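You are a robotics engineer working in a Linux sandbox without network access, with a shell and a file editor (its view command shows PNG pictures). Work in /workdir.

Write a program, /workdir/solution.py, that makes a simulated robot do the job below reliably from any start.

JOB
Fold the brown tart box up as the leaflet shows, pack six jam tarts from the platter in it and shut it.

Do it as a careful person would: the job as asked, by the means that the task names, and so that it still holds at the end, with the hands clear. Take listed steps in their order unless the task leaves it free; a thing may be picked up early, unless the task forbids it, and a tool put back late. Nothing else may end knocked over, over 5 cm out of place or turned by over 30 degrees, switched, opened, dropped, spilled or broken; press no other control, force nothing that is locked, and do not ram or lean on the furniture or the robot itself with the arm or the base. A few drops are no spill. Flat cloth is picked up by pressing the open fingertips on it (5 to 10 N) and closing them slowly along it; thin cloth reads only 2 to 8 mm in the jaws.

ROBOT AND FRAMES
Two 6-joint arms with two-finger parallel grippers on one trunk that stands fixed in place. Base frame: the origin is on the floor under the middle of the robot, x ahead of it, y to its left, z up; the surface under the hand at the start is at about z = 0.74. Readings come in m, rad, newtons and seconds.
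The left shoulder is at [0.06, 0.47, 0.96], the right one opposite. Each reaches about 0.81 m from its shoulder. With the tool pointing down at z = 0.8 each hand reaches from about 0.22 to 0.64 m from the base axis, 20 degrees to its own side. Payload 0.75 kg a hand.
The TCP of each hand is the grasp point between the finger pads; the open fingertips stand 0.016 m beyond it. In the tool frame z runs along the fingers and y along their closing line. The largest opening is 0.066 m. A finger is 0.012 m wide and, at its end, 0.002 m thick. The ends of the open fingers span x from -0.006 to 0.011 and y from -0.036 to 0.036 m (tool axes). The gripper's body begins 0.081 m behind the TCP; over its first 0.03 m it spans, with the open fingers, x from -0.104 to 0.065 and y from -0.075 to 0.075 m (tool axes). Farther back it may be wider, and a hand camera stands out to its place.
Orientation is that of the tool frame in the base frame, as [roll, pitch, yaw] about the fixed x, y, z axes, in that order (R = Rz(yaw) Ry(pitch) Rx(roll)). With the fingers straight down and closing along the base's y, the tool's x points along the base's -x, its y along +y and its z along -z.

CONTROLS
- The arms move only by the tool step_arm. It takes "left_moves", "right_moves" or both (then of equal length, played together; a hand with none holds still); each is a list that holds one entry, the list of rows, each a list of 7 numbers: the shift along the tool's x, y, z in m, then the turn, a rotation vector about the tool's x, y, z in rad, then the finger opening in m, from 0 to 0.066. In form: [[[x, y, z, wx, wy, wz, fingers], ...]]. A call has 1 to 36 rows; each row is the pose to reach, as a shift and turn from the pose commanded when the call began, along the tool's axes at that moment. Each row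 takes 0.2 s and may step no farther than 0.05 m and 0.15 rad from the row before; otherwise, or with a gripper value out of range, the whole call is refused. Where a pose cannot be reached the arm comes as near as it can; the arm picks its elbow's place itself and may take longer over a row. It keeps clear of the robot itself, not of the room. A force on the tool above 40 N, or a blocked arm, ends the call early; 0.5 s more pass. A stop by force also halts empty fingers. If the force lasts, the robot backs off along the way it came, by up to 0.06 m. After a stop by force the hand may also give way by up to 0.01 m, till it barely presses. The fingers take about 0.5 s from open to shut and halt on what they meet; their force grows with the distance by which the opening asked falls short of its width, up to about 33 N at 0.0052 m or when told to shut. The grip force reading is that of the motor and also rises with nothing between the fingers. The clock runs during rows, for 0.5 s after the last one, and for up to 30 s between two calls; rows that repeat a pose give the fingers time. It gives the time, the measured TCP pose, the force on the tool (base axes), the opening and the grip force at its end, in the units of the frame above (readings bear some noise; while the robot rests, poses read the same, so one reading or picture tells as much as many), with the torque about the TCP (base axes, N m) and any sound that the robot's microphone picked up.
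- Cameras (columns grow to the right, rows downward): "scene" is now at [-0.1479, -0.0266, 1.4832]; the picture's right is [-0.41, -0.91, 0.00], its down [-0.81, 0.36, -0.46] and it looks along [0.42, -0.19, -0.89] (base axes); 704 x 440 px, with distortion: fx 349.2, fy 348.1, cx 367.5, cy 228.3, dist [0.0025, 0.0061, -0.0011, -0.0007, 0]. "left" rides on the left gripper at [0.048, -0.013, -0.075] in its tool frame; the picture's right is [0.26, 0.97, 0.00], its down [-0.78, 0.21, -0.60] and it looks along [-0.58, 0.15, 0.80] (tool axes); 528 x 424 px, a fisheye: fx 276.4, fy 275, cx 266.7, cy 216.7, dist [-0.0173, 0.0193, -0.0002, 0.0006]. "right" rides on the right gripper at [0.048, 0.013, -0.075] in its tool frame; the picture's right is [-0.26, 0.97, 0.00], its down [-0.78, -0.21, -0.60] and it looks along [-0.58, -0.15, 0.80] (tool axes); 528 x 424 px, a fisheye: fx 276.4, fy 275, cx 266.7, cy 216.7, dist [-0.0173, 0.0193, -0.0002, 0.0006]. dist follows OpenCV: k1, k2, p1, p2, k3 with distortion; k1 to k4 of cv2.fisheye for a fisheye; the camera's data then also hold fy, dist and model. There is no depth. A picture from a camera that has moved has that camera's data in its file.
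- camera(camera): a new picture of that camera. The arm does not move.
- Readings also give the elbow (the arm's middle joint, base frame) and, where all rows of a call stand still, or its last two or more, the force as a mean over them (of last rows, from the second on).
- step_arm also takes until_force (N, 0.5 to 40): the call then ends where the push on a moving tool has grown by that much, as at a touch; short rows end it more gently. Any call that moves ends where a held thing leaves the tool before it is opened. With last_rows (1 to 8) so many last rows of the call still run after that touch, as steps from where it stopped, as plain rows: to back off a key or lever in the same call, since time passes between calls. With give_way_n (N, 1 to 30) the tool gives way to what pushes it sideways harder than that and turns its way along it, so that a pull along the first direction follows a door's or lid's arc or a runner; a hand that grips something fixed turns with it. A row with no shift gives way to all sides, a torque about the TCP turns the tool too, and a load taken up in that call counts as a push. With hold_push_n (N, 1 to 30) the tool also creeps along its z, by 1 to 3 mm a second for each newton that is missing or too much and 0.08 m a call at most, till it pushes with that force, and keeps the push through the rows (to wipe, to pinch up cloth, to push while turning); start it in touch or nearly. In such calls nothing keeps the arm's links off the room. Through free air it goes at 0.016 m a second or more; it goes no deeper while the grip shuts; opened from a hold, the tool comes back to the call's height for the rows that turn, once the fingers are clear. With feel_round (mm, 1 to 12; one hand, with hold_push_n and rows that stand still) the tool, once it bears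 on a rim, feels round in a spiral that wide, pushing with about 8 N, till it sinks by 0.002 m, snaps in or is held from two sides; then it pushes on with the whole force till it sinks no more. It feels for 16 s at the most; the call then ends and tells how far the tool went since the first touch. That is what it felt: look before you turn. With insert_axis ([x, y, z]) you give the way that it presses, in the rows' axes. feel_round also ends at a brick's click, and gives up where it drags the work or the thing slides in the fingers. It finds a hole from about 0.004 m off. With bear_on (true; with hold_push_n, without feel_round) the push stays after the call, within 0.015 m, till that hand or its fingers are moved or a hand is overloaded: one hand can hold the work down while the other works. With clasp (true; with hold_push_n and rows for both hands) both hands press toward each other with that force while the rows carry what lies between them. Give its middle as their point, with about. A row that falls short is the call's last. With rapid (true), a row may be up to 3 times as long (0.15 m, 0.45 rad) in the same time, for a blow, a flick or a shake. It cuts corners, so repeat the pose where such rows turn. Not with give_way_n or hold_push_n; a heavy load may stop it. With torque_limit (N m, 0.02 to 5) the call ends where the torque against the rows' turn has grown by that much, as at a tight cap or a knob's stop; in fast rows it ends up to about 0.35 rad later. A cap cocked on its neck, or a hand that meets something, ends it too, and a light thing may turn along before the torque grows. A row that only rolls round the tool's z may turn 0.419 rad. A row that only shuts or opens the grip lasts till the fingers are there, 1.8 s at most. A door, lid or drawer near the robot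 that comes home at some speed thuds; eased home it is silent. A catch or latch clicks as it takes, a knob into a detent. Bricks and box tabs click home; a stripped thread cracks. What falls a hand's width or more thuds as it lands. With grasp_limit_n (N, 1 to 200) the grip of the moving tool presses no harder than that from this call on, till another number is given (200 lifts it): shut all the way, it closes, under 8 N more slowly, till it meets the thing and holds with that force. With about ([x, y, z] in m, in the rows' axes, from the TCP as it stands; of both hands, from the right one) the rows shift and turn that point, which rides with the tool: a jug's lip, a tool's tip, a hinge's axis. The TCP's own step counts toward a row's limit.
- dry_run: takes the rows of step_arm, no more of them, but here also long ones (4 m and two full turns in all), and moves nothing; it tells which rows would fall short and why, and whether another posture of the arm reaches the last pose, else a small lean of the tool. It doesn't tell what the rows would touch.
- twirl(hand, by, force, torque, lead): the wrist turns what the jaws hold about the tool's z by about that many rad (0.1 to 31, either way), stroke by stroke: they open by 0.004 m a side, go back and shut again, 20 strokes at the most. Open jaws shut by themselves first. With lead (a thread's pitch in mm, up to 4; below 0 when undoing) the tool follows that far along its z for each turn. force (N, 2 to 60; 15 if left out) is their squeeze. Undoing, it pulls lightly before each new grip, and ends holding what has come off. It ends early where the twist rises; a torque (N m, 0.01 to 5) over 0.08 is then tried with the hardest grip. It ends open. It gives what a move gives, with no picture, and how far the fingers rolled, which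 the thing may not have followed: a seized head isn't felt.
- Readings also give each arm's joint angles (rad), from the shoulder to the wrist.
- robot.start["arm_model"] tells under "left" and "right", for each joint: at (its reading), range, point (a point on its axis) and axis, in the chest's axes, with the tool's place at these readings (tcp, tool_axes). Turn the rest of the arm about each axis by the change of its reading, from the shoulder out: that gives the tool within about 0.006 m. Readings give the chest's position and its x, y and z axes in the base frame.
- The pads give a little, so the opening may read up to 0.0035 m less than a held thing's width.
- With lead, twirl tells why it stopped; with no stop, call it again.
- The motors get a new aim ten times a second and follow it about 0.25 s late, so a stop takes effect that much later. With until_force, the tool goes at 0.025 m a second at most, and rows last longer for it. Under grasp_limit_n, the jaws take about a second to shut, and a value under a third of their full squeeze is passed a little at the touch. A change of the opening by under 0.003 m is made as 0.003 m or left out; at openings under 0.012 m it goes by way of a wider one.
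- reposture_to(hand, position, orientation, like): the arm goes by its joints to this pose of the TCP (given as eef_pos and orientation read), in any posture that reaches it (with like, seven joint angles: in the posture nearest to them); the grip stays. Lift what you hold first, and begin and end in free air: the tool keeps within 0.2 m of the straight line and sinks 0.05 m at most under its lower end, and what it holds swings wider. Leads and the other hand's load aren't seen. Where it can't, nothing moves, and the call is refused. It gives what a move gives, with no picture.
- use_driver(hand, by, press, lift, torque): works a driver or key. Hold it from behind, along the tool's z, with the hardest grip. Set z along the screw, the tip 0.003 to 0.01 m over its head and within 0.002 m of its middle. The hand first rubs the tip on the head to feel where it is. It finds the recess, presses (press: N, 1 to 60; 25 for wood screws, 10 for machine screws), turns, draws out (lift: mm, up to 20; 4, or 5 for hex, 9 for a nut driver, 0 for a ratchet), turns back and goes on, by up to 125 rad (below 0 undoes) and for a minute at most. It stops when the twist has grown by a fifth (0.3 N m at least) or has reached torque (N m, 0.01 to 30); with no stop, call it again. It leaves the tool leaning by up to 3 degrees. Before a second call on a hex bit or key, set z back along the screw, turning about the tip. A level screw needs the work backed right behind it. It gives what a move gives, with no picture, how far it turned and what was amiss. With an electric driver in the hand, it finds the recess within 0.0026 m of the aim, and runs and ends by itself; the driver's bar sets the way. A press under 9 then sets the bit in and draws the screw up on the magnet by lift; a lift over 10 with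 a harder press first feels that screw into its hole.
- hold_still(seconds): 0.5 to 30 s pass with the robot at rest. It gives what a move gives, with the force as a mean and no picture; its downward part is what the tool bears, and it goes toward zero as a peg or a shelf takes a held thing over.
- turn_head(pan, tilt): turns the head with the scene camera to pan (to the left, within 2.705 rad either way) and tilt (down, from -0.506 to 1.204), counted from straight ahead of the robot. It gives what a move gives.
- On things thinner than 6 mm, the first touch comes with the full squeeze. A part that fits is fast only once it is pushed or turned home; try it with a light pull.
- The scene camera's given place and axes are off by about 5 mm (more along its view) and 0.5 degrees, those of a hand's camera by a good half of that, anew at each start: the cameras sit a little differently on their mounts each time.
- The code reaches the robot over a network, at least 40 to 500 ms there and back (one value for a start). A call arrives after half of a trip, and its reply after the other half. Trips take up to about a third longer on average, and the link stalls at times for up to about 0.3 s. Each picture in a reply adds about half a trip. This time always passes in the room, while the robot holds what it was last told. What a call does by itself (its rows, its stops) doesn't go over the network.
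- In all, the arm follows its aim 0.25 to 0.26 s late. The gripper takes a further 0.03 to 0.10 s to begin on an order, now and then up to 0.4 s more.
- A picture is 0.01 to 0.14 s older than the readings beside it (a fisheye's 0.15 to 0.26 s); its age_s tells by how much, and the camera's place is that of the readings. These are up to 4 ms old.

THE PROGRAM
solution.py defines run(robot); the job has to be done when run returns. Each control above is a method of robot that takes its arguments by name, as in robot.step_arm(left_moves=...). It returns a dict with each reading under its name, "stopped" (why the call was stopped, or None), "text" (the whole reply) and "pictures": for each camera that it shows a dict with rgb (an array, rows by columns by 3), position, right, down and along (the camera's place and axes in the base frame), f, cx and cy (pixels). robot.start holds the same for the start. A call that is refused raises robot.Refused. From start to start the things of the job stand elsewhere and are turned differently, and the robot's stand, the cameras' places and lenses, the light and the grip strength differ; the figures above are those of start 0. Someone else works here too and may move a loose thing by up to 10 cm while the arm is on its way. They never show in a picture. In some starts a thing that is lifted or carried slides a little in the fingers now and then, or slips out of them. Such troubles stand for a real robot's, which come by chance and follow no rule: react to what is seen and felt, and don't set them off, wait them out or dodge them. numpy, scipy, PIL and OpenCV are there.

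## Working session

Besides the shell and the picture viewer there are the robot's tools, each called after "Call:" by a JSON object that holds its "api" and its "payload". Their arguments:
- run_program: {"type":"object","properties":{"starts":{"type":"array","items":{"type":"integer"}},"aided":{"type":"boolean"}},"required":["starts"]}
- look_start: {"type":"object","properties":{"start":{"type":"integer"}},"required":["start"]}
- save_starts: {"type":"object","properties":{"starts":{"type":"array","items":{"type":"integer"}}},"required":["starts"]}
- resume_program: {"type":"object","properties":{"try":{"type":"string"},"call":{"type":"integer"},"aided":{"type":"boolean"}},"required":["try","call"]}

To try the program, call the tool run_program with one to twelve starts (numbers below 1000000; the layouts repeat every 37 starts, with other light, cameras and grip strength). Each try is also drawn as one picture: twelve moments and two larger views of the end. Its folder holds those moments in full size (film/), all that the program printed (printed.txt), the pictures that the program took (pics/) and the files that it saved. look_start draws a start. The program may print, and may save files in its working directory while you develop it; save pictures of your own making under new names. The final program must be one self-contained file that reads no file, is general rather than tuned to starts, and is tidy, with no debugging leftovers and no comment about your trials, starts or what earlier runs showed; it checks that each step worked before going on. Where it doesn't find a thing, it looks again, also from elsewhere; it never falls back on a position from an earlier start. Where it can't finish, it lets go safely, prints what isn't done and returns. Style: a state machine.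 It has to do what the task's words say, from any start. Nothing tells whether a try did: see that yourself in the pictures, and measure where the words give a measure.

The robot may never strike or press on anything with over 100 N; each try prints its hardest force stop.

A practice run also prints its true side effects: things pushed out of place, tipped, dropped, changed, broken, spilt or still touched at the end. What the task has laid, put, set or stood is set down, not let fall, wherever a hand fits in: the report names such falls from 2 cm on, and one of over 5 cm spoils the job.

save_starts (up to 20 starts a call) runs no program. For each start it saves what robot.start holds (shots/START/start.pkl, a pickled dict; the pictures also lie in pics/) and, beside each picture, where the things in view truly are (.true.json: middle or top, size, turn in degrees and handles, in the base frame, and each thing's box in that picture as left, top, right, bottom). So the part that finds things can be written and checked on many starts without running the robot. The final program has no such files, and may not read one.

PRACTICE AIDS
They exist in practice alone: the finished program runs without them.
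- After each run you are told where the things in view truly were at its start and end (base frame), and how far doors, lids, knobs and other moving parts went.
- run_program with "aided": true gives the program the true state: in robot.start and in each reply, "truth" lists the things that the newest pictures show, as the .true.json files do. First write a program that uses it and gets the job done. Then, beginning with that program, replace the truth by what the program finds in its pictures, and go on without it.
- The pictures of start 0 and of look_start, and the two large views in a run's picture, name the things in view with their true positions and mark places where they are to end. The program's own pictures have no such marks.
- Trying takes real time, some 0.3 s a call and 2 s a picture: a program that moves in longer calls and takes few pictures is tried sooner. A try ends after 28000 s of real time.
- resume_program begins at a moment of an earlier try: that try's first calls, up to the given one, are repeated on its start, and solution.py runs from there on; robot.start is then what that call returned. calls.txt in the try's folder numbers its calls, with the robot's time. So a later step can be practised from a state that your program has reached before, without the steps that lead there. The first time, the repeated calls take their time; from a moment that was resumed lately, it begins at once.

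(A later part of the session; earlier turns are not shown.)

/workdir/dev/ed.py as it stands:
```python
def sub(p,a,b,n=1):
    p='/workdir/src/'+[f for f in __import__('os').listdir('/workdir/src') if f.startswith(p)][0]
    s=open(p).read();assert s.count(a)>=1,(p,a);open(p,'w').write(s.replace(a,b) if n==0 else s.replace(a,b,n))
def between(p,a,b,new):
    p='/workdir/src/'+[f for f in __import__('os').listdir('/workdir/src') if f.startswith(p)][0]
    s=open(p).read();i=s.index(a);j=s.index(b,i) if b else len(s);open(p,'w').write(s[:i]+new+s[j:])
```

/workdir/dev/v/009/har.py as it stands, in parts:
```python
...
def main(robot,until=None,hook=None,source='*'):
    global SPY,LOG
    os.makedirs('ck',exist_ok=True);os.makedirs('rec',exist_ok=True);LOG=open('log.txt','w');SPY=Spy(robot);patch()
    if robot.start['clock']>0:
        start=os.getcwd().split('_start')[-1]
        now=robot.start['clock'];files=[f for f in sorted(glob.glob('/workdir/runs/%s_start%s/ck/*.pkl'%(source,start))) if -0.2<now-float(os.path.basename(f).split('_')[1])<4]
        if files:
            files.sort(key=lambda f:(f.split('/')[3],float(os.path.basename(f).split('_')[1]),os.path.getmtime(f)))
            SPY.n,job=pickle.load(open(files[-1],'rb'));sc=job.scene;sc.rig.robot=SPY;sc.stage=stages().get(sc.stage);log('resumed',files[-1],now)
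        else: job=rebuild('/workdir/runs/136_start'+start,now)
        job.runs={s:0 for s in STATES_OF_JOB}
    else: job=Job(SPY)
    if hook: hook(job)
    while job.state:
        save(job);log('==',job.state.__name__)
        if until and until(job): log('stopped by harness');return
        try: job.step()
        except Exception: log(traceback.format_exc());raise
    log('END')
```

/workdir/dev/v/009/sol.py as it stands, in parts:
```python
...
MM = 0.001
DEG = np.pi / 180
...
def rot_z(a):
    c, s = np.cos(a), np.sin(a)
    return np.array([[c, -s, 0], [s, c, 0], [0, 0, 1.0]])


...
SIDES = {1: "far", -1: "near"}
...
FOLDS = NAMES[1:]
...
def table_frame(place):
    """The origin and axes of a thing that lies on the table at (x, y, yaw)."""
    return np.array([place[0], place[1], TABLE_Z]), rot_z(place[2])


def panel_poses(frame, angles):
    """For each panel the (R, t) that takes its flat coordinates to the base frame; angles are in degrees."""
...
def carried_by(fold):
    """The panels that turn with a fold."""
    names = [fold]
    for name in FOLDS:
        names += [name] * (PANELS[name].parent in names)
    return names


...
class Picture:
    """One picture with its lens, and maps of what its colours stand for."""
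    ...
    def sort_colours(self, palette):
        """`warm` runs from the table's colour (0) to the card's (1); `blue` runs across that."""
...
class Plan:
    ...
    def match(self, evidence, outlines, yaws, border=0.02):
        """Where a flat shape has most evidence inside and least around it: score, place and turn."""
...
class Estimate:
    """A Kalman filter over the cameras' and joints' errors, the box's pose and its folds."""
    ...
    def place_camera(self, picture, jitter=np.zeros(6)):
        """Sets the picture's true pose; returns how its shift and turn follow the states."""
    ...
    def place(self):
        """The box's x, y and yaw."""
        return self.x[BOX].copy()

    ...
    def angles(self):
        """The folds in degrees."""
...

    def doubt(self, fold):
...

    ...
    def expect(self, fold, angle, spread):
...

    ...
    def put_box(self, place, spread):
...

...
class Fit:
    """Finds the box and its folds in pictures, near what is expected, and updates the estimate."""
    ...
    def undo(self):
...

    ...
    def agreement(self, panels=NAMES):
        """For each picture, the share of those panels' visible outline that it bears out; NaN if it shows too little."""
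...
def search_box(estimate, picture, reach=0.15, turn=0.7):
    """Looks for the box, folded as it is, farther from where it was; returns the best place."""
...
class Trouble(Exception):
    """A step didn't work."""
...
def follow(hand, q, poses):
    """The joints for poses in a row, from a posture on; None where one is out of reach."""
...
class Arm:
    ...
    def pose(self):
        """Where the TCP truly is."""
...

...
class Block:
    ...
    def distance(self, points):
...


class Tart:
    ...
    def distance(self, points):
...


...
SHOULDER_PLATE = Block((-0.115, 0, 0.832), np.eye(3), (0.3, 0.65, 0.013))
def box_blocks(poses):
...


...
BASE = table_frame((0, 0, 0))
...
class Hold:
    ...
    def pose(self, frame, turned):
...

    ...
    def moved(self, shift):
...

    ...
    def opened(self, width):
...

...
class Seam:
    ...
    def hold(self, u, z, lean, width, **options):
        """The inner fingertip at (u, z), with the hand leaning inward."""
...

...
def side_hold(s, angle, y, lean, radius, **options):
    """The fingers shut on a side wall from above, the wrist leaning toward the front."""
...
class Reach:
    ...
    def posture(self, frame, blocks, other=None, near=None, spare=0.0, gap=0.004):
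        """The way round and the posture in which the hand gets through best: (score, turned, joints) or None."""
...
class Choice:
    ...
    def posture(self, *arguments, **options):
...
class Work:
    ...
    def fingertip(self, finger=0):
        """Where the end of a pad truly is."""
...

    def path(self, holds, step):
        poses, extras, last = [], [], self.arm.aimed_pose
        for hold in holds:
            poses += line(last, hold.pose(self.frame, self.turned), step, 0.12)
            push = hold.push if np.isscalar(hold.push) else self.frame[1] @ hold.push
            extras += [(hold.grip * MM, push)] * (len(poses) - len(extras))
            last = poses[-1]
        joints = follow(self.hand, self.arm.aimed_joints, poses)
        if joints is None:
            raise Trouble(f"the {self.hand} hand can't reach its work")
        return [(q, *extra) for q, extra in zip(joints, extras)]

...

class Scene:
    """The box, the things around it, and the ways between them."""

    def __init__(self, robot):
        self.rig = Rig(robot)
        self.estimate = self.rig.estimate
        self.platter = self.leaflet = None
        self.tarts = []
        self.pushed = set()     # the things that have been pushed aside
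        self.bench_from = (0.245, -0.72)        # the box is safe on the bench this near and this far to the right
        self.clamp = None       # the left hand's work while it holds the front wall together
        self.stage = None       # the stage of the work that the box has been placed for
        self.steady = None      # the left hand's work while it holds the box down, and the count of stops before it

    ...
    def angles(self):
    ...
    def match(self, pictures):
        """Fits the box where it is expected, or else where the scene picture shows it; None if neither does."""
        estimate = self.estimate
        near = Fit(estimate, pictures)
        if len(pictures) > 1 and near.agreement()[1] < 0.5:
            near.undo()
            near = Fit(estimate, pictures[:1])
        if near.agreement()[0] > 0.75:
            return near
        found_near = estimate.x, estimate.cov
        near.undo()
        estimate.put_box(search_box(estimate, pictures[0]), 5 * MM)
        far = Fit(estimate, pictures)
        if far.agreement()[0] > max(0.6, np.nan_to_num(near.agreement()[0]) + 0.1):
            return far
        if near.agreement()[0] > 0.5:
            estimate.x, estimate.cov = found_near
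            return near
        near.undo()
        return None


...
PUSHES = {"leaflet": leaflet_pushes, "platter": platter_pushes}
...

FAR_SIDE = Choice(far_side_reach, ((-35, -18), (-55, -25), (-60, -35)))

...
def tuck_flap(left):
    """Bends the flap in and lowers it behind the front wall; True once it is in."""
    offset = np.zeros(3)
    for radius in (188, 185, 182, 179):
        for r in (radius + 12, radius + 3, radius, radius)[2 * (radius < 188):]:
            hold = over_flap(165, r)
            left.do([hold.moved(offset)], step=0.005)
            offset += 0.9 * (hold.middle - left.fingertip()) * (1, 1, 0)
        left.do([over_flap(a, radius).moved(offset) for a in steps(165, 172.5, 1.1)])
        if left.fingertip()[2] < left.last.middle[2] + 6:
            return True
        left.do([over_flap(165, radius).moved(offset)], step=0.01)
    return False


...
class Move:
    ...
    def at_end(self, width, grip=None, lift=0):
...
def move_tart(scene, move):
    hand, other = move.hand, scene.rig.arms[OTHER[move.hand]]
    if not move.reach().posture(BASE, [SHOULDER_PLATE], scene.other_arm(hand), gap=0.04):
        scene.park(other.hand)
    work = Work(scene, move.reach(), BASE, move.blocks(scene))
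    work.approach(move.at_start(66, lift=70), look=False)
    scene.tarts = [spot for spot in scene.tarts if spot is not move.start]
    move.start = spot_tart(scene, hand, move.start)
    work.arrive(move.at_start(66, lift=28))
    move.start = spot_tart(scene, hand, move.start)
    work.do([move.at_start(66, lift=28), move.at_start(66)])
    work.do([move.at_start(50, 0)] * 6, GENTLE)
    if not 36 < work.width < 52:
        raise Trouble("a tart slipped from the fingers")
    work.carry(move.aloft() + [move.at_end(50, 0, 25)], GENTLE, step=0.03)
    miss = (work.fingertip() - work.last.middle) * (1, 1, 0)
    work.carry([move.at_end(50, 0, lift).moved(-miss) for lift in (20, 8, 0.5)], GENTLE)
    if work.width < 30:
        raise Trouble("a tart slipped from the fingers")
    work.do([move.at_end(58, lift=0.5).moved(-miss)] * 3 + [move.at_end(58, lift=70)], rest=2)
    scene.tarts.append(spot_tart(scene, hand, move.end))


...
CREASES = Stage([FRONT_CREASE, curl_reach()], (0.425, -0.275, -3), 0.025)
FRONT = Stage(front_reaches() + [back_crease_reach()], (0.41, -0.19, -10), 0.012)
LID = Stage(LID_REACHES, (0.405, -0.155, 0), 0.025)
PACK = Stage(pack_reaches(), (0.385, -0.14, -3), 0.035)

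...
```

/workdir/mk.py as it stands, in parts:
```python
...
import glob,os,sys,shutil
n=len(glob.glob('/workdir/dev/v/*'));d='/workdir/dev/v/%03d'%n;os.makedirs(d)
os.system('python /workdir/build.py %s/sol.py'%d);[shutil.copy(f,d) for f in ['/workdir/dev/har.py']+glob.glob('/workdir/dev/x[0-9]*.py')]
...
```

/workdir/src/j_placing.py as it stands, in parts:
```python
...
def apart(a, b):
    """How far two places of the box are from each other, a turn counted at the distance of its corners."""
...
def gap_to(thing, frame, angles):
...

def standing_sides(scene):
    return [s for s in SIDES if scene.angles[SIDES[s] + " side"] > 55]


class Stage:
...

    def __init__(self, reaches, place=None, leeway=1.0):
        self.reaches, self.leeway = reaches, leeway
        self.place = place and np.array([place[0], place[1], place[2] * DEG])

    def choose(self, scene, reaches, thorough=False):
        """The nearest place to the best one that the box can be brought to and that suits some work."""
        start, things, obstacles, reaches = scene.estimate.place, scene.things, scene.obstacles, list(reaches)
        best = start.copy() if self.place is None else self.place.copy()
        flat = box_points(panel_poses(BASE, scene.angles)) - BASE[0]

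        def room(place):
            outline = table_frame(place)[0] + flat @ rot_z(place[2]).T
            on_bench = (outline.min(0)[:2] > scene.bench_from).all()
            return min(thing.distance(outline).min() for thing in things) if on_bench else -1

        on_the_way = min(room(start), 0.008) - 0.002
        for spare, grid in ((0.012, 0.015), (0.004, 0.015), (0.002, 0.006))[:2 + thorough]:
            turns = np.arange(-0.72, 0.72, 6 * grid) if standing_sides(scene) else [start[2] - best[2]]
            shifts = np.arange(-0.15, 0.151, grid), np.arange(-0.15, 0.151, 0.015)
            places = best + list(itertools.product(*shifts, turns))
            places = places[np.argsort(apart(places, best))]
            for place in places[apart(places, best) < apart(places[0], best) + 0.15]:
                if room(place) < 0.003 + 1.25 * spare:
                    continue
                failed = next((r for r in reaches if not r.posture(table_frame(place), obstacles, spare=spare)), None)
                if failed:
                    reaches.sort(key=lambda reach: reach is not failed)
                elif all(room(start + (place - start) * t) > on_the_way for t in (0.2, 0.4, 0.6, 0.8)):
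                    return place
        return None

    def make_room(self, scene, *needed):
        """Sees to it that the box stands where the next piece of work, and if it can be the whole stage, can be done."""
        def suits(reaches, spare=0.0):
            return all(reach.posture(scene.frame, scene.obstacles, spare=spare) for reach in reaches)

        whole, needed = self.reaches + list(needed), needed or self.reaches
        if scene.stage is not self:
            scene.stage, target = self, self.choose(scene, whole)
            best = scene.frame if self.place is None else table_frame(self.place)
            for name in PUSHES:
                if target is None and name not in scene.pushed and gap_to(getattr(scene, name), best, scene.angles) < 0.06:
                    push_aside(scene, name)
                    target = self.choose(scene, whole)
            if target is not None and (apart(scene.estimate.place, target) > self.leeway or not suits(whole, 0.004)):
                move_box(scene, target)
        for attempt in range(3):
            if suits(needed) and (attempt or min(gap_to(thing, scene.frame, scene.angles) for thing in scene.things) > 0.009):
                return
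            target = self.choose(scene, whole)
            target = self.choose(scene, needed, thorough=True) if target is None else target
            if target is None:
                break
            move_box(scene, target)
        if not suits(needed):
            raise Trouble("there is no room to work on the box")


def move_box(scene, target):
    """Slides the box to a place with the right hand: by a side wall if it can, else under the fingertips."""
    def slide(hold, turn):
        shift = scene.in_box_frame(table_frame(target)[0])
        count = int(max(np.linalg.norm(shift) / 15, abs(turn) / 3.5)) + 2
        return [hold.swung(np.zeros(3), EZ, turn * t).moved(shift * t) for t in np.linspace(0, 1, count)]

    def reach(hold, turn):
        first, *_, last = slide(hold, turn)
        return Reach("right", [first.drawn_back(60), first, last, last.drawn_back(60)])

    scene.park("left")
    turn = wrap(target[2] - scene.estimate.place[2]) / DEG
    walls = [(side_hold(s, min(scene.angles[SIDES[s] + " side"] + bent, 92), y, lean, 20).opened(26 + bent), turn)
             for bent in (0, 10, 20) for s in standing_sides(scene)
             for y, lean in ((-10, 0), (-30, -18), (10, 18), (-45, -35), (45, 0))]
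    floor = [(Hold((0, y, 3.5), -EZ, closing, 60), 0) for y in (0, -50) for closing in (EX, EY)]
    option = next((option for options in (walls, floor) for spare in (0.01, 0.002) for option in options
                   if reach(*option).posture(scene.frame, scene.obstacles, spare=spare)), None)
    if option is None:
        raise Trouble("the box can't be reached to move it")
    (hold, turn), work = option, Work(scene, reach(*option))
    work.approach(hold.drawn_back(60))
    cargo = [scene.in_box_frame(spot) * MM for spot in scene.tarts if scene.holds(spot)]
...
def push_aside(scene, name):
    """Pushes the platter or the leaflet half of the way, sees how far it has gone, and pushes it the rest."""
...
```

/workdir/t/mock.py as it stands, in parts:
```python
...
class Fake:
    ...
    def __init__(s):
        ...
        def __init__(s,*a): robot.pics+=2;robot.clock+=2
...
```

View /tmp/m.png

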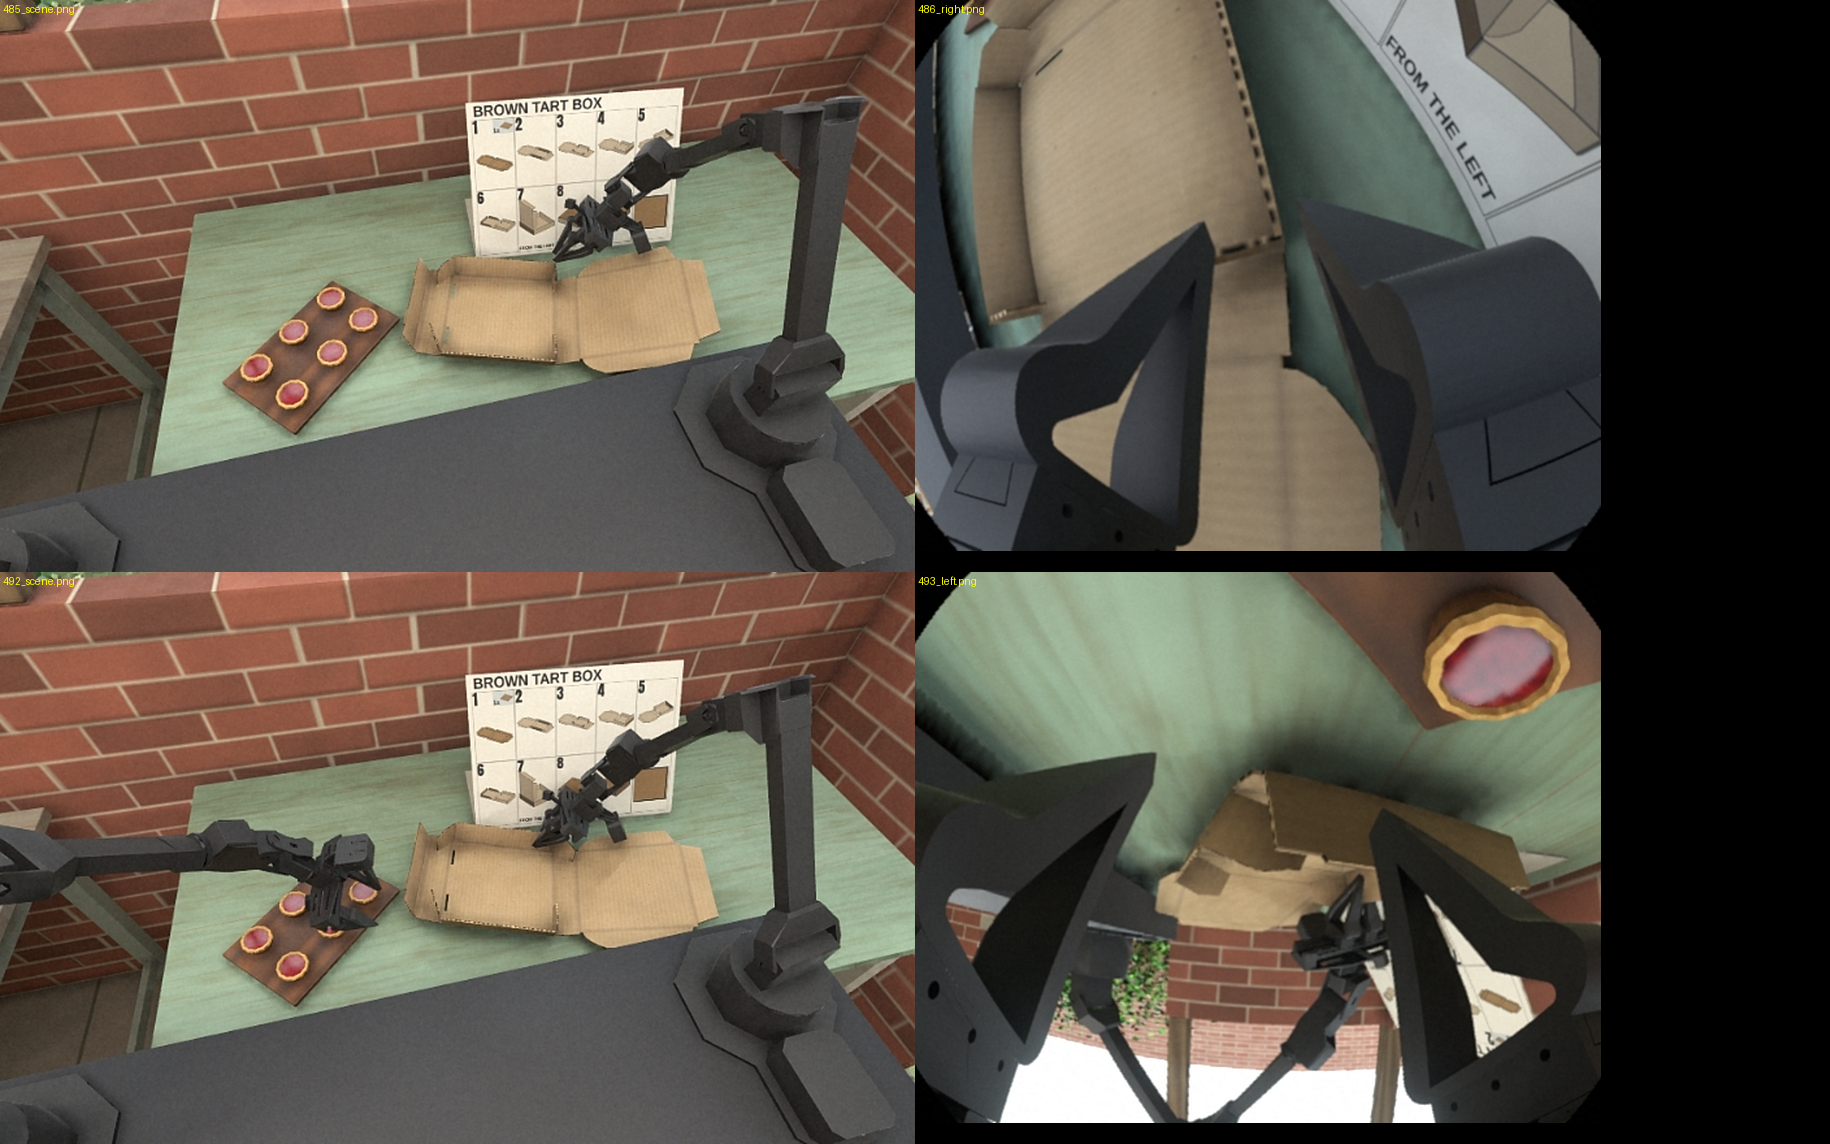

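```bash
cd /workdir; ls dev t; python build.py /tmp/sol.py; cat > /tmp/e.py <<'E'
import sys;sys.path.insert(0,'/tmp')
from sol import *
F=np.array([(x0+(x1-x0)*t,y0+(y1-y0)*t,16.2-68.2*t) for t in np.linspace(0,1,60) for x0,x1 in((-1,-29),(9.3,26)) for y0,y1 in((0,4),(3,26))])*MM
def gap(y,lean,rad,side=75,s=1,ear='back'):
    out=[]
    for turned in(1,-1):
        g=1e9
        for a,w in((side,26),(side,3),(91,3)):
            h=side_hold(s,a,y,lean,rad).opened(w);p,r=h.pose(BASE,turned)
            f=F+[0,w*MM/2,0];P=p+np.vstack([f,f*[1,-1,1]])@r.T
            n=SIDES[s]+' %s ear'%ear
            po=panel_poses(BASE,{SIDES[s]+' side':a if w==3 else 71,n:88 if ear=='back' else 62})
            g=min(g,box_blocks({n:po[n]})[0].distance(P).min())
        out.append(round(g*1000,1))
    return out
for o in((-35,-18,13),(-55,-25,13),(-60,-35,13),(-45,-25,13),(-40,-30,13),(-35,-35,13),(-30,-35,13),(-45,-30,17),(-40,-35,17),(-45,-35,20),(-30,-18,20),(-35,-35,20)): print(o,gap(*o))
for o in((10,18,20),(45,0,20)): print(o,gap(*o,ear='front'))
E
python /tmp/e.py; cat t/mock.py | head -80
```

```text
dev:
__pycache__
ba.py
ba2.py
base.py
cam.py
dbg.py
dry.py
ed.py
ex.py
feas.py
fit0.py
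har.py
kin.py
last.sh
lib.py
mont.py
ops.py
ops2.py
ops3.py
ops4.py
p1_geometry.py
p2_box.py
p3_vision.py
p4_motion.py
p5_room.py
p6_work.py
p7_scene.py
v
x1.py
x20.py

t:
a.py
c1.py
common.py
feas.py
feas2.py
feas3.py
fit_old.py
layouts.pkl
mall.sh
maps.py
mock.py
mock_bg.py
pal.py
ranges.py
sol.py
things.py
why.py
why2.py
(-35, -18, 13) [np.float64(32.2), np.float64(23.1)]
(-55, -25, 13) [np.float64(9.1), np.float64(1.7)]
(-60, -35, 13) [np.float64(-1.4), np.float64(-1.4)]
(-45, -25, 13) [np.float64(16.9), np.float64(8.3)]
(-40, -30, 13) [np.float64(15.3), np.float64(6.1)]
(-35, -35, 13) [np.float64(13.0), np.float64(3.0)]
(-30, -35, 13) [np.float64(16.3), np.float64(5.6)]
(-45, -30, 17) [np.float64(14.5), np.float64(6.2)]
(-40, -35, 17) [np.float64(12.8), np.float64(3.7)]
(-45, -35, 20) [np.float64(11.8), np.float64(3.6)]
(-30, -18, 20) [np.float64(40.1), np.float64(31.5)]
(-35, -35, 20) [np.float64(18.3), np.float64(8.9)]
(10, 18, 20) [np.float64(47.7), np.float64(57.7)]
(45, 0, 20) [np.float64(35.1), np.float64(40.3)]
from common import *
import sol, traceback
L=pickle.load(open('/workdir/t/layouts.pkl','rb'))
START=pickle.load(open('/workdir/shots/3/start.pkl','rb'))
class Refused(Exception): pass
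class Fake:
    Refused=Refused
    def __init__(s):
        s.start=START;s.clock=0;s.calls=0;s.pics=0
        s.q={h:np.delete(START[h+'_joint angles'],2) for h in HANDS}
        s.cmd={h:s.q[h]-SAG*gravity_torque(h,s.q[h]) for h in HANDS}
        s.w={h:.066 for h in HANDS};s.worst=0
    def reply(s,text=''):
        r={'stopped':None,'text':text}
        for h in HANDS:
            q=s.rig.arms[h].aim;p,R=forward(h,q)
            r.update({h+'_eef_pos':p,h+'_orientation':Rotation.from_matrix(R).as_euler('xyz'),h+'_joint angles':np.insert(q,2,0),h+'_ft_force':[0,0,20],h+'_torque':[0,0,0],h+'_grip_width':s.w[h],h+'_gripper_force':0})
        return r
    def step_arm(s,left_moves=None,right_moves=None,**o):
        names=[f.name for f in traceback.extract_stack()]
        held=.042 if 'move_tart' in names else .003
        text='click'
        for h,m in(('left',left_moves),('right',right_moves)):
            if m is None: continue
            rows=np.array(m[0]);assert 1<=len(rows)<=36
            last=np.zeros(7);p0,r0=forward(h,s.cmd[h]);q=s.cmd[h]
            for row in rows:
                assert np.linalg.norm(row[:3]-last[:3])<=.05 and np.linalg.norm(rotvec(rot(last[3:6]).T@rot(row[3:6])))<=.15,(row,last)
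                assert 0<=row[6]<=.066
                last=row;qq=inverse(h,p0+r0@row[:3],r0@rot(row[3:6]),q)
                if abs(qq-q).max()>.9: print('   big joint step',h,(qq-q).round(2),names[-6:-2])
                if np.linalg.norm(forward(h,qq)[0]-p0-r0@row[:3])>.001 or joint_margin(qq)<0: print('   unreachable',h,names[-6:-2])
                q=qq
            s.cmd[h]=s.rig.arms[h].command.copy()
            if abs(q-s.cmd[h]).max()>.02: print('   branch differs',h,q,s.cmd[h],names[-6:-2])
            s.w[h]=max(rows[-1,6],.0095 if h=='left' and ('roll_front_wall' in names or 'latch_front_wall' in names) else held)
            if 'pinch_up' in names and o.get('grasp_limit_n',200)<50: s.w[h]=min(.066,rows[-1,6]+.009)
        s.clock+=.2*len(rows)+.8;s.calls+=1
        return s.reply(text)
    def reposture_to(s,hand,like,**k):
        s.cmd[hand]=np.delete(like,2);s.clock+=3;return s.reply()
    def turn_head(s,**k): s.clock+=1.5;return s.reply()
def mock(i,verbose=False):
    l=L[i];robot=Fake();job=Job(robot);scene=job.scene;robot.rig=scene.rig
    def see(self,picture=None):
        centre,yaw=l["platter"];self.platter=self.platter or Block((*centre,TABLE_Z),rot_z(yaw),(*PLATTER_HALF,PLATTER_HEIGHT))
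        if not self.tarts: self.tarts=[t.copy() for t in l['tarts'][:6]]
        foot,yaw=l['leaflet'];axes,(width,height)=leaflet_axes(yaw),LEAFLET_SIZE
        self.leaflet=self.leaflet or Block((*foot,TABLE_Z)+axes@(0.045,0,height/2),axes,(0.05,width/2+0.005,height/2+0.005))
    def look(self,hand=None,spread=0): robot.pics+=1+bool(hand);robot.clock+=2
    Scene.see_things=see;Scene.look=look;Rig.picture=lambda s,c:None
    sol.find_blank=lambda p:(1,np.array(l['box'][0]),l['box'][1])
    class F:
        def __init__(s,*a): robot.pics+=2;robot.clock+=2
        def agreement(s): return [1,1]
    sol.Fit=F;Estimate.fit_fingers=lambda *a:2
    sol.spot_tart=lambda scene,hand,spot:spot.copy()
    sol.find_all_tarts=lambda scene:scene.park(*HANDS);sol.lid_stands_open=lambda scene:False
    odrag=getattr(sol,'odrag',sol.move_box);sol.odrag=odrag;log=[]
    def drag(scene,target):
        log.append('%s(%.0f,%.0f,%.0f)'%(job.state.__name__[:6],target[0]*1e3,target[1]*1e3,target[2]/DEG));odrag(scene,target)
    sol.move_box=drag
    opush=getattr(sol,'opush',sol.push_aside);sol.opush=opush
    def push(scene,name):
        c=getattr(scene,name).centre.copy();opush(scene,name);d=getattr(scene,name).centre-c;log.append('PUSH%s%s'%(name[0],(d*1000).round()[:2]))
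        if name=='platter': scene.tarts=[t+d for t in scene.tarts]
    sol.push_aside=push
    oinit=getattr(sol,'oinit',Work.__init__);sol.oinit=oinit
    def init(self,*a):
        oinit(self,*a)
        if self.posture[4]<0: log.append('[neg %s]'%traceback.extract_stack()[-2].name)
    Work.__init__=init
    t0=time.process_time()
    while job.state:
        st=job.state;t=time.process_time();c=robot.clock
        try: job.runs[st]+=1;job.state=st(scene)
        except Trouble as e:
            print(i,'FAIL',st.__name__,e,[f.name for f in traceback.extract_tb(e.__traceback__)][1:],' '.join(log),flush=True);return
        if verbose: print('  ',st.__name__,'%.0f s robot, %.1f s cpu'%(robot.clock-c,time.process_time()-t))
        if job.runs[st]>40: print(i,'LOOP',st.__name__);return
```

```bash
cd /workdir/dev; cat ed.py; cat > /tmp/e.py <<'E'
import sys;sys.path.insert(0,'/workdir/dev')
from ed import *
sub('l',"((-35, -18), (-55, -25), (-60, -35))","((-35, -18), (-45, -25), (-30, -35))")
sub('j',"(-45, -35), (45, 0))]","(-35, -35), (45, 0))]")
sub('j','''        def room(place):
            outline = table_frame(place)[0] + flat @ rot_z(place[2]).T
            on_bench = (outline.min(0)[:2] > scene.bench_from).all()
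            return min(thing.distance(outline).min() for thing in things) if on_bench else -1

        on_the_way = min(room(start), 0.008) - 0.002
''','''        def room(place, nearest=0.0):
            outline = table_frame(place)[0] + flat @ rot_z(place[2]).T
            on_bench = (outline.min(0)[:2] > scene.bench_from).all() and outline[:, 0].min() > nearest
            return min(thing.distance(outline).min() for thing in things) if on_bench else -1

        on_the_way = min(room(start), 0.008) - 0.002
''')
sub('j',"if room(place) < 0.003 + 1.25 * spare:","if room(place, self.nearest) < 0.003 + 1.25 * spare:")
sub('j','''    def __init__(self, reaches, place=None, leeway=1.0):
        self.reaches, self.leeway = reaches, leeway
''','''    def __init__(self, reaches, place=None, leeway=1.0, lid_rises=False):
        self.reaches, self.leeway = reaches, leeway
        self.nearest = (SHOULDER_PLATE.centre + SHOULDER_PLATE.half)[0] * lid_rises
''')
between('j','''    def make_room(self, scene, *needed):''','''def move_box(scene, target):''','''    def take_up(self, scene, whole):
        """Brings the box to the best place for the whole stage, pushing things a little aside if it has to."""
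        target = self.choose(scene, whole)
        best = scene.frame if self.place is None else table_frame(self.place)
        for name in PUSHES:
            if target is None and name not in scene.pushed and gap_to(getattr(scene, name), best, scene.angles) < 0.06:
                push_aside(scene, name)
                target = self.choose(scene, whole)
        scene.stage, scene.cramped = self, target is None
        if target is not None and (apart(scene.estimate.place, target) > self.leeway or not suits(scene, whole, 0.004)):
            move_box(scene, target)

    def make_room(self, scene, *needed):
        """Sees to it that the box stands where the next piece of work can be done, and if it can be the rest."""
        whole, needed = self.reaches + list(needed), needed or self.reaches
        if scene.stage is not self:
            self.take_up(scene, whole)
        for attempt in range(3):
            gap = min(gap_to(thing, scene.frame, scene.angles) for thing in scene.things)
            if suits(scene, needed) and (attempt or gap > 0.009):
                return
            target = None if scene.cramped else self.choose(scene, whole)
            scene.cramped = target is None
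            target = self.choose(scene, needed, thorough=True) if scene.cramped else target
            if target is None:
                break
            move_box(scene, target)
        if not suits(scene, needed):
            raise Trouble("there is no room to work on the box")


''')
sub('j','''def standing_sides(scene):''','''def suits(scene, reaches, spare=0.0):
    """Whether some work can be done where the box stands."""
    return all(reach.posture(scene.frame, scene.obstacles, spare=spare) for reach in reaches)


def standing_sides(scene):''')
sub('i','''        self.steady = None      # the left''','''        self.cramped = False    # whether no one place suits all of that stage
        self.steady = None      # the left''')
sub('o',"(0.41, -0.19, -10), 0.012)","(0.41, -0.19, -10), 0.012, lid_rises=True)")
sub('o',"(0.405, -0.155, 0), 0.025)","(0.405, -0.155, 0), 0.025, lid_rises=True)")
sub('o',"(0.385, -0.14, -3), 0.035)","(0.385, -0.14, -3), 0.035, lid_rises=True)")
E
python /tmp/e.py; cd ../t; cat common.py mall.sh; tail -12 mock.py
```

```text
def sub(p,a,b,n=1):
    p='/workdir/src/'+[f for f in __import__('os').listdir('/workdir/src') if f.startswith(p)][0]
    s=open(p).read();assert s.count(a)>=1,(p,a);open(p,'w').write(s.replace(a,b) if n==0 else s.replace(a,b,n))
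def between(p,a,b,new):
    p='/workdir/src/'+[f for f in __import__('os').listdir('/workdir/src') if f.startswith(p)][0]
    s=open(p).read();i=s.index(a);j=s.index(b,i) if b else len(s);open(p,'w').write(s[:i]+new+s[j:])
import os,sys,pickle,glob,time,json
os.system('python /workdir/build.py /workdir/t/sol.py');sys.path.insert(0,'/workdir/t')
from sol import *
np.set_printoptions(precision=1,suppress=True,linewidth=220)
TN={'left side':'far side','right side':'near side','left front ear':'far front ear','right front ear':'near front ear','left back ear':'far back ear','right back ear':'near back ear','front wall':'front','wall top':'top','inner wall':'inner','back wall':'back','lid':'lid','lid flap':'flap','left lid wing':'far wing','right lid wing':'near wing'}
def overlay(rgb,sight,s=1.5,crop=True):
    p=sight.picture
    if p.camera=='scene': s*=2
    im=cv2.resize(np.array(rgb),None,fx=s,fy=s,interpolation=cv2.INTER_CUBIC)
    for u,m,o in zip(sight.pixels,sight.strength,sight.outline):
        cv2.circle(im,tuple(int(round(a)) for a in (u+.5)*s-.5),1,((0,0,255) if o else (0,255,255)) if m>.15 else (255,255,255) if m==0 else (255,0,0),-1)
    if p.camera=='scene':
        c=(np.median(sight.pixels,0)*s).astype(int);w,h=int(264*s/2),int(212*s/2)
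        im=cv2.copyMakeBorder(im,h,h,w,w,0)[c[1]:c[1]+2*h,c[0]:c[0]+2*w][h//2:h//2+h,w//2:w//2+w]
    return im
def grid(ims,cols,out='/tmp/m.png'):
    h=max(i.shape[0] for i in ims);w=max(i.shape[1] for i in ims);W=np.zeros((h*((len(ims)+cols-1)//cols),w*cols,3),np.uint8)
    for k,i in enumerate(ims): W[h*(k//cols):h*(k//cols)+i.shape[0],w*(k%cols):w*(k%cols)+i.shape[1]]=i
    cv2.imwrite(out,W[...,::-1])
cd /workdir/t
(python mock.py "range(0,37,2)" > /tmp/m0.txt 2>&1 &) ; sleep 3; timeout 570 python mock.py "range(1,37,2)" > /tmp/m1.txt 2>&1; while pgrep -f mock.py >/dev/null; do sleep 1; done
cat /tmp/m0.txt /tmp/m1.txt | sed 's/break_(420,-280,-3) break_(420,-190,-3)/BB/;s/fold_l(405,-155,0)/F/;s/clock.*tartmoves//;s/raise_(425,-210,-6)/T/' | cut -c1-230
    t0=time.process_time()
    while job.state:
        st=job.state;t=time.process_time();c=robot.clock
        try: job.runs[st]+=1;job.state=st(scene)
        except Trouble as e:
            print(i,'FAIL',st.__name__,e,[f.name for f in traceback.extract_tb(e.__traceback__)][1:],' '.join(log),flush=True);return
        if verbose: print('  ',st.__name__,'%.0f s robot, %.1f s cpu'%(robot.clock-c,time.process_time()-t))
        if job.runs[st]>40: print(i,'LOOP',st.__name__);return
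    print(i,'ok clock %.0f cpu %.0f pics %d tartmoves %d'%(robot.clock,time.process_time()-t0,robot.pics,job.runs[place_tart]-1),' '.join(log),flush=True)
if __name__=='__main__':
    ids=eval(sys.argv[1])
    for i in ids: mock(i,len(ids)==1)
```

```bash
cd /workdir/dev; cat > /tmp/e.py <<'E'
import sys;sys.path.insert(0,'/workdir/dev')
from ed import *
sub('n','''    miss = (work.fingertip() - work.last.middle) * (1, 1, 0)
''','''    miss = (work.fingertip() - work.last.middle) * (1, 1, 0)
    miss *= next((share for share in (1, 0.5) if work.reaches(move.at_end(50).moved(-1.3 * share * miss))), 0)
''')
sub('h','''    def path(self, holds, step):''','''    def reaches(self, hold):
        return follow(self.hand, self.arm.aimed_joints, [hold.pose(self.frame, self.turned)]) is not None

    def path(self, holds, step):''')
sub('m',"offset += 0.9 * (hold.middle - left.fingertip()) * (1, 1, 0)","offset = np.clip(offset + 0.9 * (hold.middle - left.fingertip()) * (1, 1, 0), -25, 25)")
sub('i','''        found_near = estimate.x, estimate.cov
        near.undo()
        estimate.put_box(search_box(estimate, pictures[0]), 5 * MM)
        far = Fit(estimate, pictures)
        if far.agreement()[0] > max(0.6, np.nan_to_num(near.agreement()[0]) + 0.1):
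            return far
        if near.agreement()[0] > 0.5:
            estimate.x, estimate.cov = found_near
            return near
        near.undo()
        return None
''','''        best, found, share = near, (estimate.x, estimate.cov), np.nan_to_num(near.agreement()[0])
        for refold, shift in ((False, True), (True, False), (True, True)):
            misfits = [fold for fold in FOLDS if refold and best.agreement(carried_by(fold))[0] < 0.55]
            if share > 0.75 or refold and not misfits:
                break
            near.undo()
            if shift:
                estimate.put_box(search_box(estimate, pictures[0]), 5 * MM)
            for fold in misfits:
                estimate.expect(fold, estimate.angles[fold], max(estimate.doubt(fold), REFOLD.get(fold, 12)))
            fit = Fit(estimate, pictures)
            if fit.agreement()[0] > max(0.55, share + 0.1):
                best, found, share = fit, (estimate.x, estimate.cov), fit.agreement()[0]
        if share > 0.5:
            estimate.x, estimate.cov = found
            return best
        near.undo()
        return None
''')
sub('i','''        """Fits the box where it is expected, or else where the scene picture shows it; None if neither does."""''',
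'''        """Fits the box as it is expected, or else as moved or as folded otherwise; None if nothing fits."""''')
sub('i','''

class Scene:''','''REFOLD = {"top": 3, "lid": 4}       # how much less than the other folds these may change unforeseen


class Scene:''')
E
python /tmp/e.py; cat > /workdir/t/refit.py <<'E'
"""python refit.py RUN n [n..] : replays Scene.match on recorded fits"""
from common import *
import sol
def short(f): return ''.join(w[0] for w in f.split()) if ' ' in f else f[:3]
def load(run,n):
    d='/workdir/runs/'+run;f=pickle.load(open(d+'/rec/f%04d_0.pkl'%n,'rb'))
    recs=sorted(glob.glob(d+'/rec/p*.pkl'));pngs=sorted(glob.glob(d+'/pics/*.png'),key=lambda p:int(os.path.basename(p).split('_')[0]))
    pngs=pngs[len(pngs)-len(recs):];pics=[]
    for k in f['pics']:
        i=recs.index(d+'/rec/p%04d.pkl'%k);r=pickle.load(open(recs[i],'rb'));assert r['camera'] in pngs[i],(pngs[i],r['camera'])
        rgb=cv2.imread(pngs[i])[...,::-1];p=Picture(r['camera'],dict(r['data'],rgb=rgb),r['joints'],r['tool']);p.sort_colours(r['palette']);p.rgb=rgb;p.png=pngs[i];pics.append(p)
    return f,pics
def show(fit,e,f):
    A,T=e.angles,f['T'];b=f['box']
    print('  ',(fit.agreement()*100).round(),'err',None if b is None else (e.place-b[:3])/[MM,MM,DEG],' '.join(short(k)+'%.0f'%A[k]+('/%.0f'%T[k] if k in T else '')+('*' if k in T and abs(T[k]-A[k])>5 else '') for k in FOLDS if abs(A[k])>2.5 or abs(T.get(k,0))>2.5))
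if __name__=='__main__':
    ofit=Fit.__init__
    for n in map(int,sys.argv[2:]):
        f,pics=load(sys.argv[1],n);sc=Scene.__new__(Scene);e=sc.estimate=Estimate();e.x,e.cov=(a.copy() for a in f['prior'])
        for p in pics: e.place_camera(p)
        def init(s,*a): ofit(s,*a);show(s,e,f)
        Fit.__init__=init;print(n,[p.png[-14:] for p in pics]);fit=sc.match(pics);print(' result');fit and show(fit,e,f)
E
cd /workdir/t; python refit.py 145_start33 470 487 495 499 511 528
```

```text
470 ['/492_scene.png', 's/493_left.png']
   [70. 20.] err [-3.6 -3.9 -2. ] fro15/12 top1/3 inn59/54* bac26/18* fs71/73 ffe61 fbe89/42* ns68 nfe66/65 nbe94
   [74.] err [-2.3 -2.2 -1.6] fro15/12 top1/3 inn59/54* bac26/18* fs71/73 ffe61 fbe89/42* ns68 nfe66/65 nbe94
   [79. 11.] err [-1.  -1.4 -4. ] fro15/12 top1/3 inn59/54* bac26/18* fs71/73 ffe61 fbe89/42* ns68 nfe66/65 nbe94
   [95. 64.] err [-2.9 -2.1 -1.9] fro15/12 top1/3 inn59/54* bac15/18 fla-7 fs71/73 ffe61 fbe89/42* ns68 nfe66/65 nbe94
 result
   [95. 64.] err [-2.9 -2.1 -1.9] fro15/12 top1/3 inn59/54* bac15/18 fla-7 fs71/73 ffe61 fbe89/42* ns68 nfe66/65 nbe94
487 ['/510_scene.png']
   [40.] err [ 4.1 33.6 -1.2] fro33/51* top8/3 inn67/54* bac26/3* fs71/71 ffe61 fbe89/55* ns68 nfe66/70 nbe94
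   [60.] err [-8.  -5.4 -2.8] fro47/51 top8/3 inn64/54* bac26/3* fs71/71 ffe61 fbe89/55* ns68 nfe66/70 nbe94
   [55.] err [ 2.7 28.8 -1.8] fro33/51* top8/3 inn67/54* bac8/3* lid-3 fla-3 fs71/71 ffe61 fbe89/55* fw-8 ns68 nfe66/70 nbe94
   [92.] err [-6.2 -2.9 -0.9] fro50/51 top7/3 inn67/54* bac5/3 lid-4 fla-4 fs71/71 ffe61 fbe89/55* ns68 nfe66/70 nbe93
 result
   [92.] err [-6.2 -2.9 -0.9] fro50/51 top7/3 inn67/54* bac5/3 lid-4 fla-4 fs71/71 ffe61 fbe89/55* ns68 nfe66/70 nbe93
495 ['/518_scene.png']
   [60.] err [-7.1 -2.6 -1.4] fro49/51 top1/3 inn62/54* bac25/3* fs71/71 ffe61 fbe89/55* ns68 nfe66/70 nbe93/93
   [61.] err [-7.7 -5.6 -2.6] fro43/51* top7/3 inn64/54* bac25/3* fs71/71 ffe62 fbe89/55* ns68 nfe66/70 nbe94/93
   [94.] err [-6.2 -1.4 -0.6] fro51/51 top-0/3 inn60/54* bac4/3 lid-3/-2 fs71/71 ffe62 fbe89/55* ns68 nfe66/70 nbe93/93
 result
   [94.] err [-6.2 -1.4 -0.6] fro51/51 top-0/3 inn60/54* bac4/3 lid-3/-2 fs71/71 ffe62 fbe89/55* ns68 nfe66/70 nbe93/93
499 ['/521_scene.png', '/522_right.png']
   [52. 81.] err [-6.9 -3.2 -1. ] fro53/51 top-2/3* inn57/54 bac25/3* fs70/71 ffe61/73* fbe88 ns69/68 nfe67/70 nbe94/93
   [38. 22.] err [ 94.5 -44.3 -37.5] fro47/51 top2/3 inn65/54* bac25/3* fs71/71 ffe61/73* fbe89 ns68/68 nfe66/70 nbe93/93
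   [93. 85.] err [-6.1 -2.8 -0.6] fro53/51 top-3/3* inn58/54 bac4/3 lid-3 fs70/71 ffe62/73* fbe88 ns69/68 nfe68/70 nbe93/93
 result
   [93. 85.] err [-6.1 -2.8 -0.6] fro53/51 top-3/3* inn58/54 bac4/3 lid-3 fs70/71 ffe62/73* fbe88 ns69/68 nfe68/70 nbe93/93
511 ['/534_scene.png']
   [55.] err [-7.8 -2.4 -2.4] fro52/48 top-1/3 inn56/54 bac24/3* lid-2/-3 fs70/71 ffe62 fbe88/55* ns69/68 nfe67/69 nbe94/93
   [55.] err [-7.7 -3.3 -2.6] fro52/48 top-1/3 inn56/54 bac24/3* lid-2/-3 fs70/71 ffe62 fbe88/55* ns69/68 nfe67/69 nbe94/93
   [87.] err [-5.7 -1.5 -0.3] fro52/48 top-1/3 inn56/54 bac5/3 lid-4/-3 fs70/71 ffe61 fbe88/55* ns69/68 nfe67/69 nbe93/93 nw3/1
 result
   [87.] err [-5.7 -1.5 -0.3] fro52/48 top-1/3 inn56/54 bac5/3 lid-4/-3 fs70/71 ffe61 fbe88/55* ns69/68 nfe67/69 nbe93/93 nw3/1
528 ['/550_scene.png', 's/551_left.png']
   [56. 53.] err [-6.  -0.6 -1.2] fro50/48 top-6/3* inn59/54* bac23/4* fs69/74* ffe64/74* fbe88/55* ns69/67 nfe68/68 nbe93
   [55. 54.] err [-5.9  1.7 -1.3] fro51/48 top-6/3* inn59/54* bac23/4* fs69/74* ffe64/74* fbe88/55* ns70/67 nfe68/68 nbe93
   [87. 95.] err [-5.2 -1.3 -0.9] fro50/48 top-5/3* inn58/54 bac5/4 lid-4 fs69/74* ffe64/74* fbe88/55* ns69/67 nfe68/68 nbe93
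 result
   [87. 95.] err [-5.2 -1.3 -0.9] fro50/48 top-5/3* inn58/54 bac5/4 lid-4 fs69/74* ffe64/74* fbe88/55* ns69/67 nfe68/68 nbe93
```

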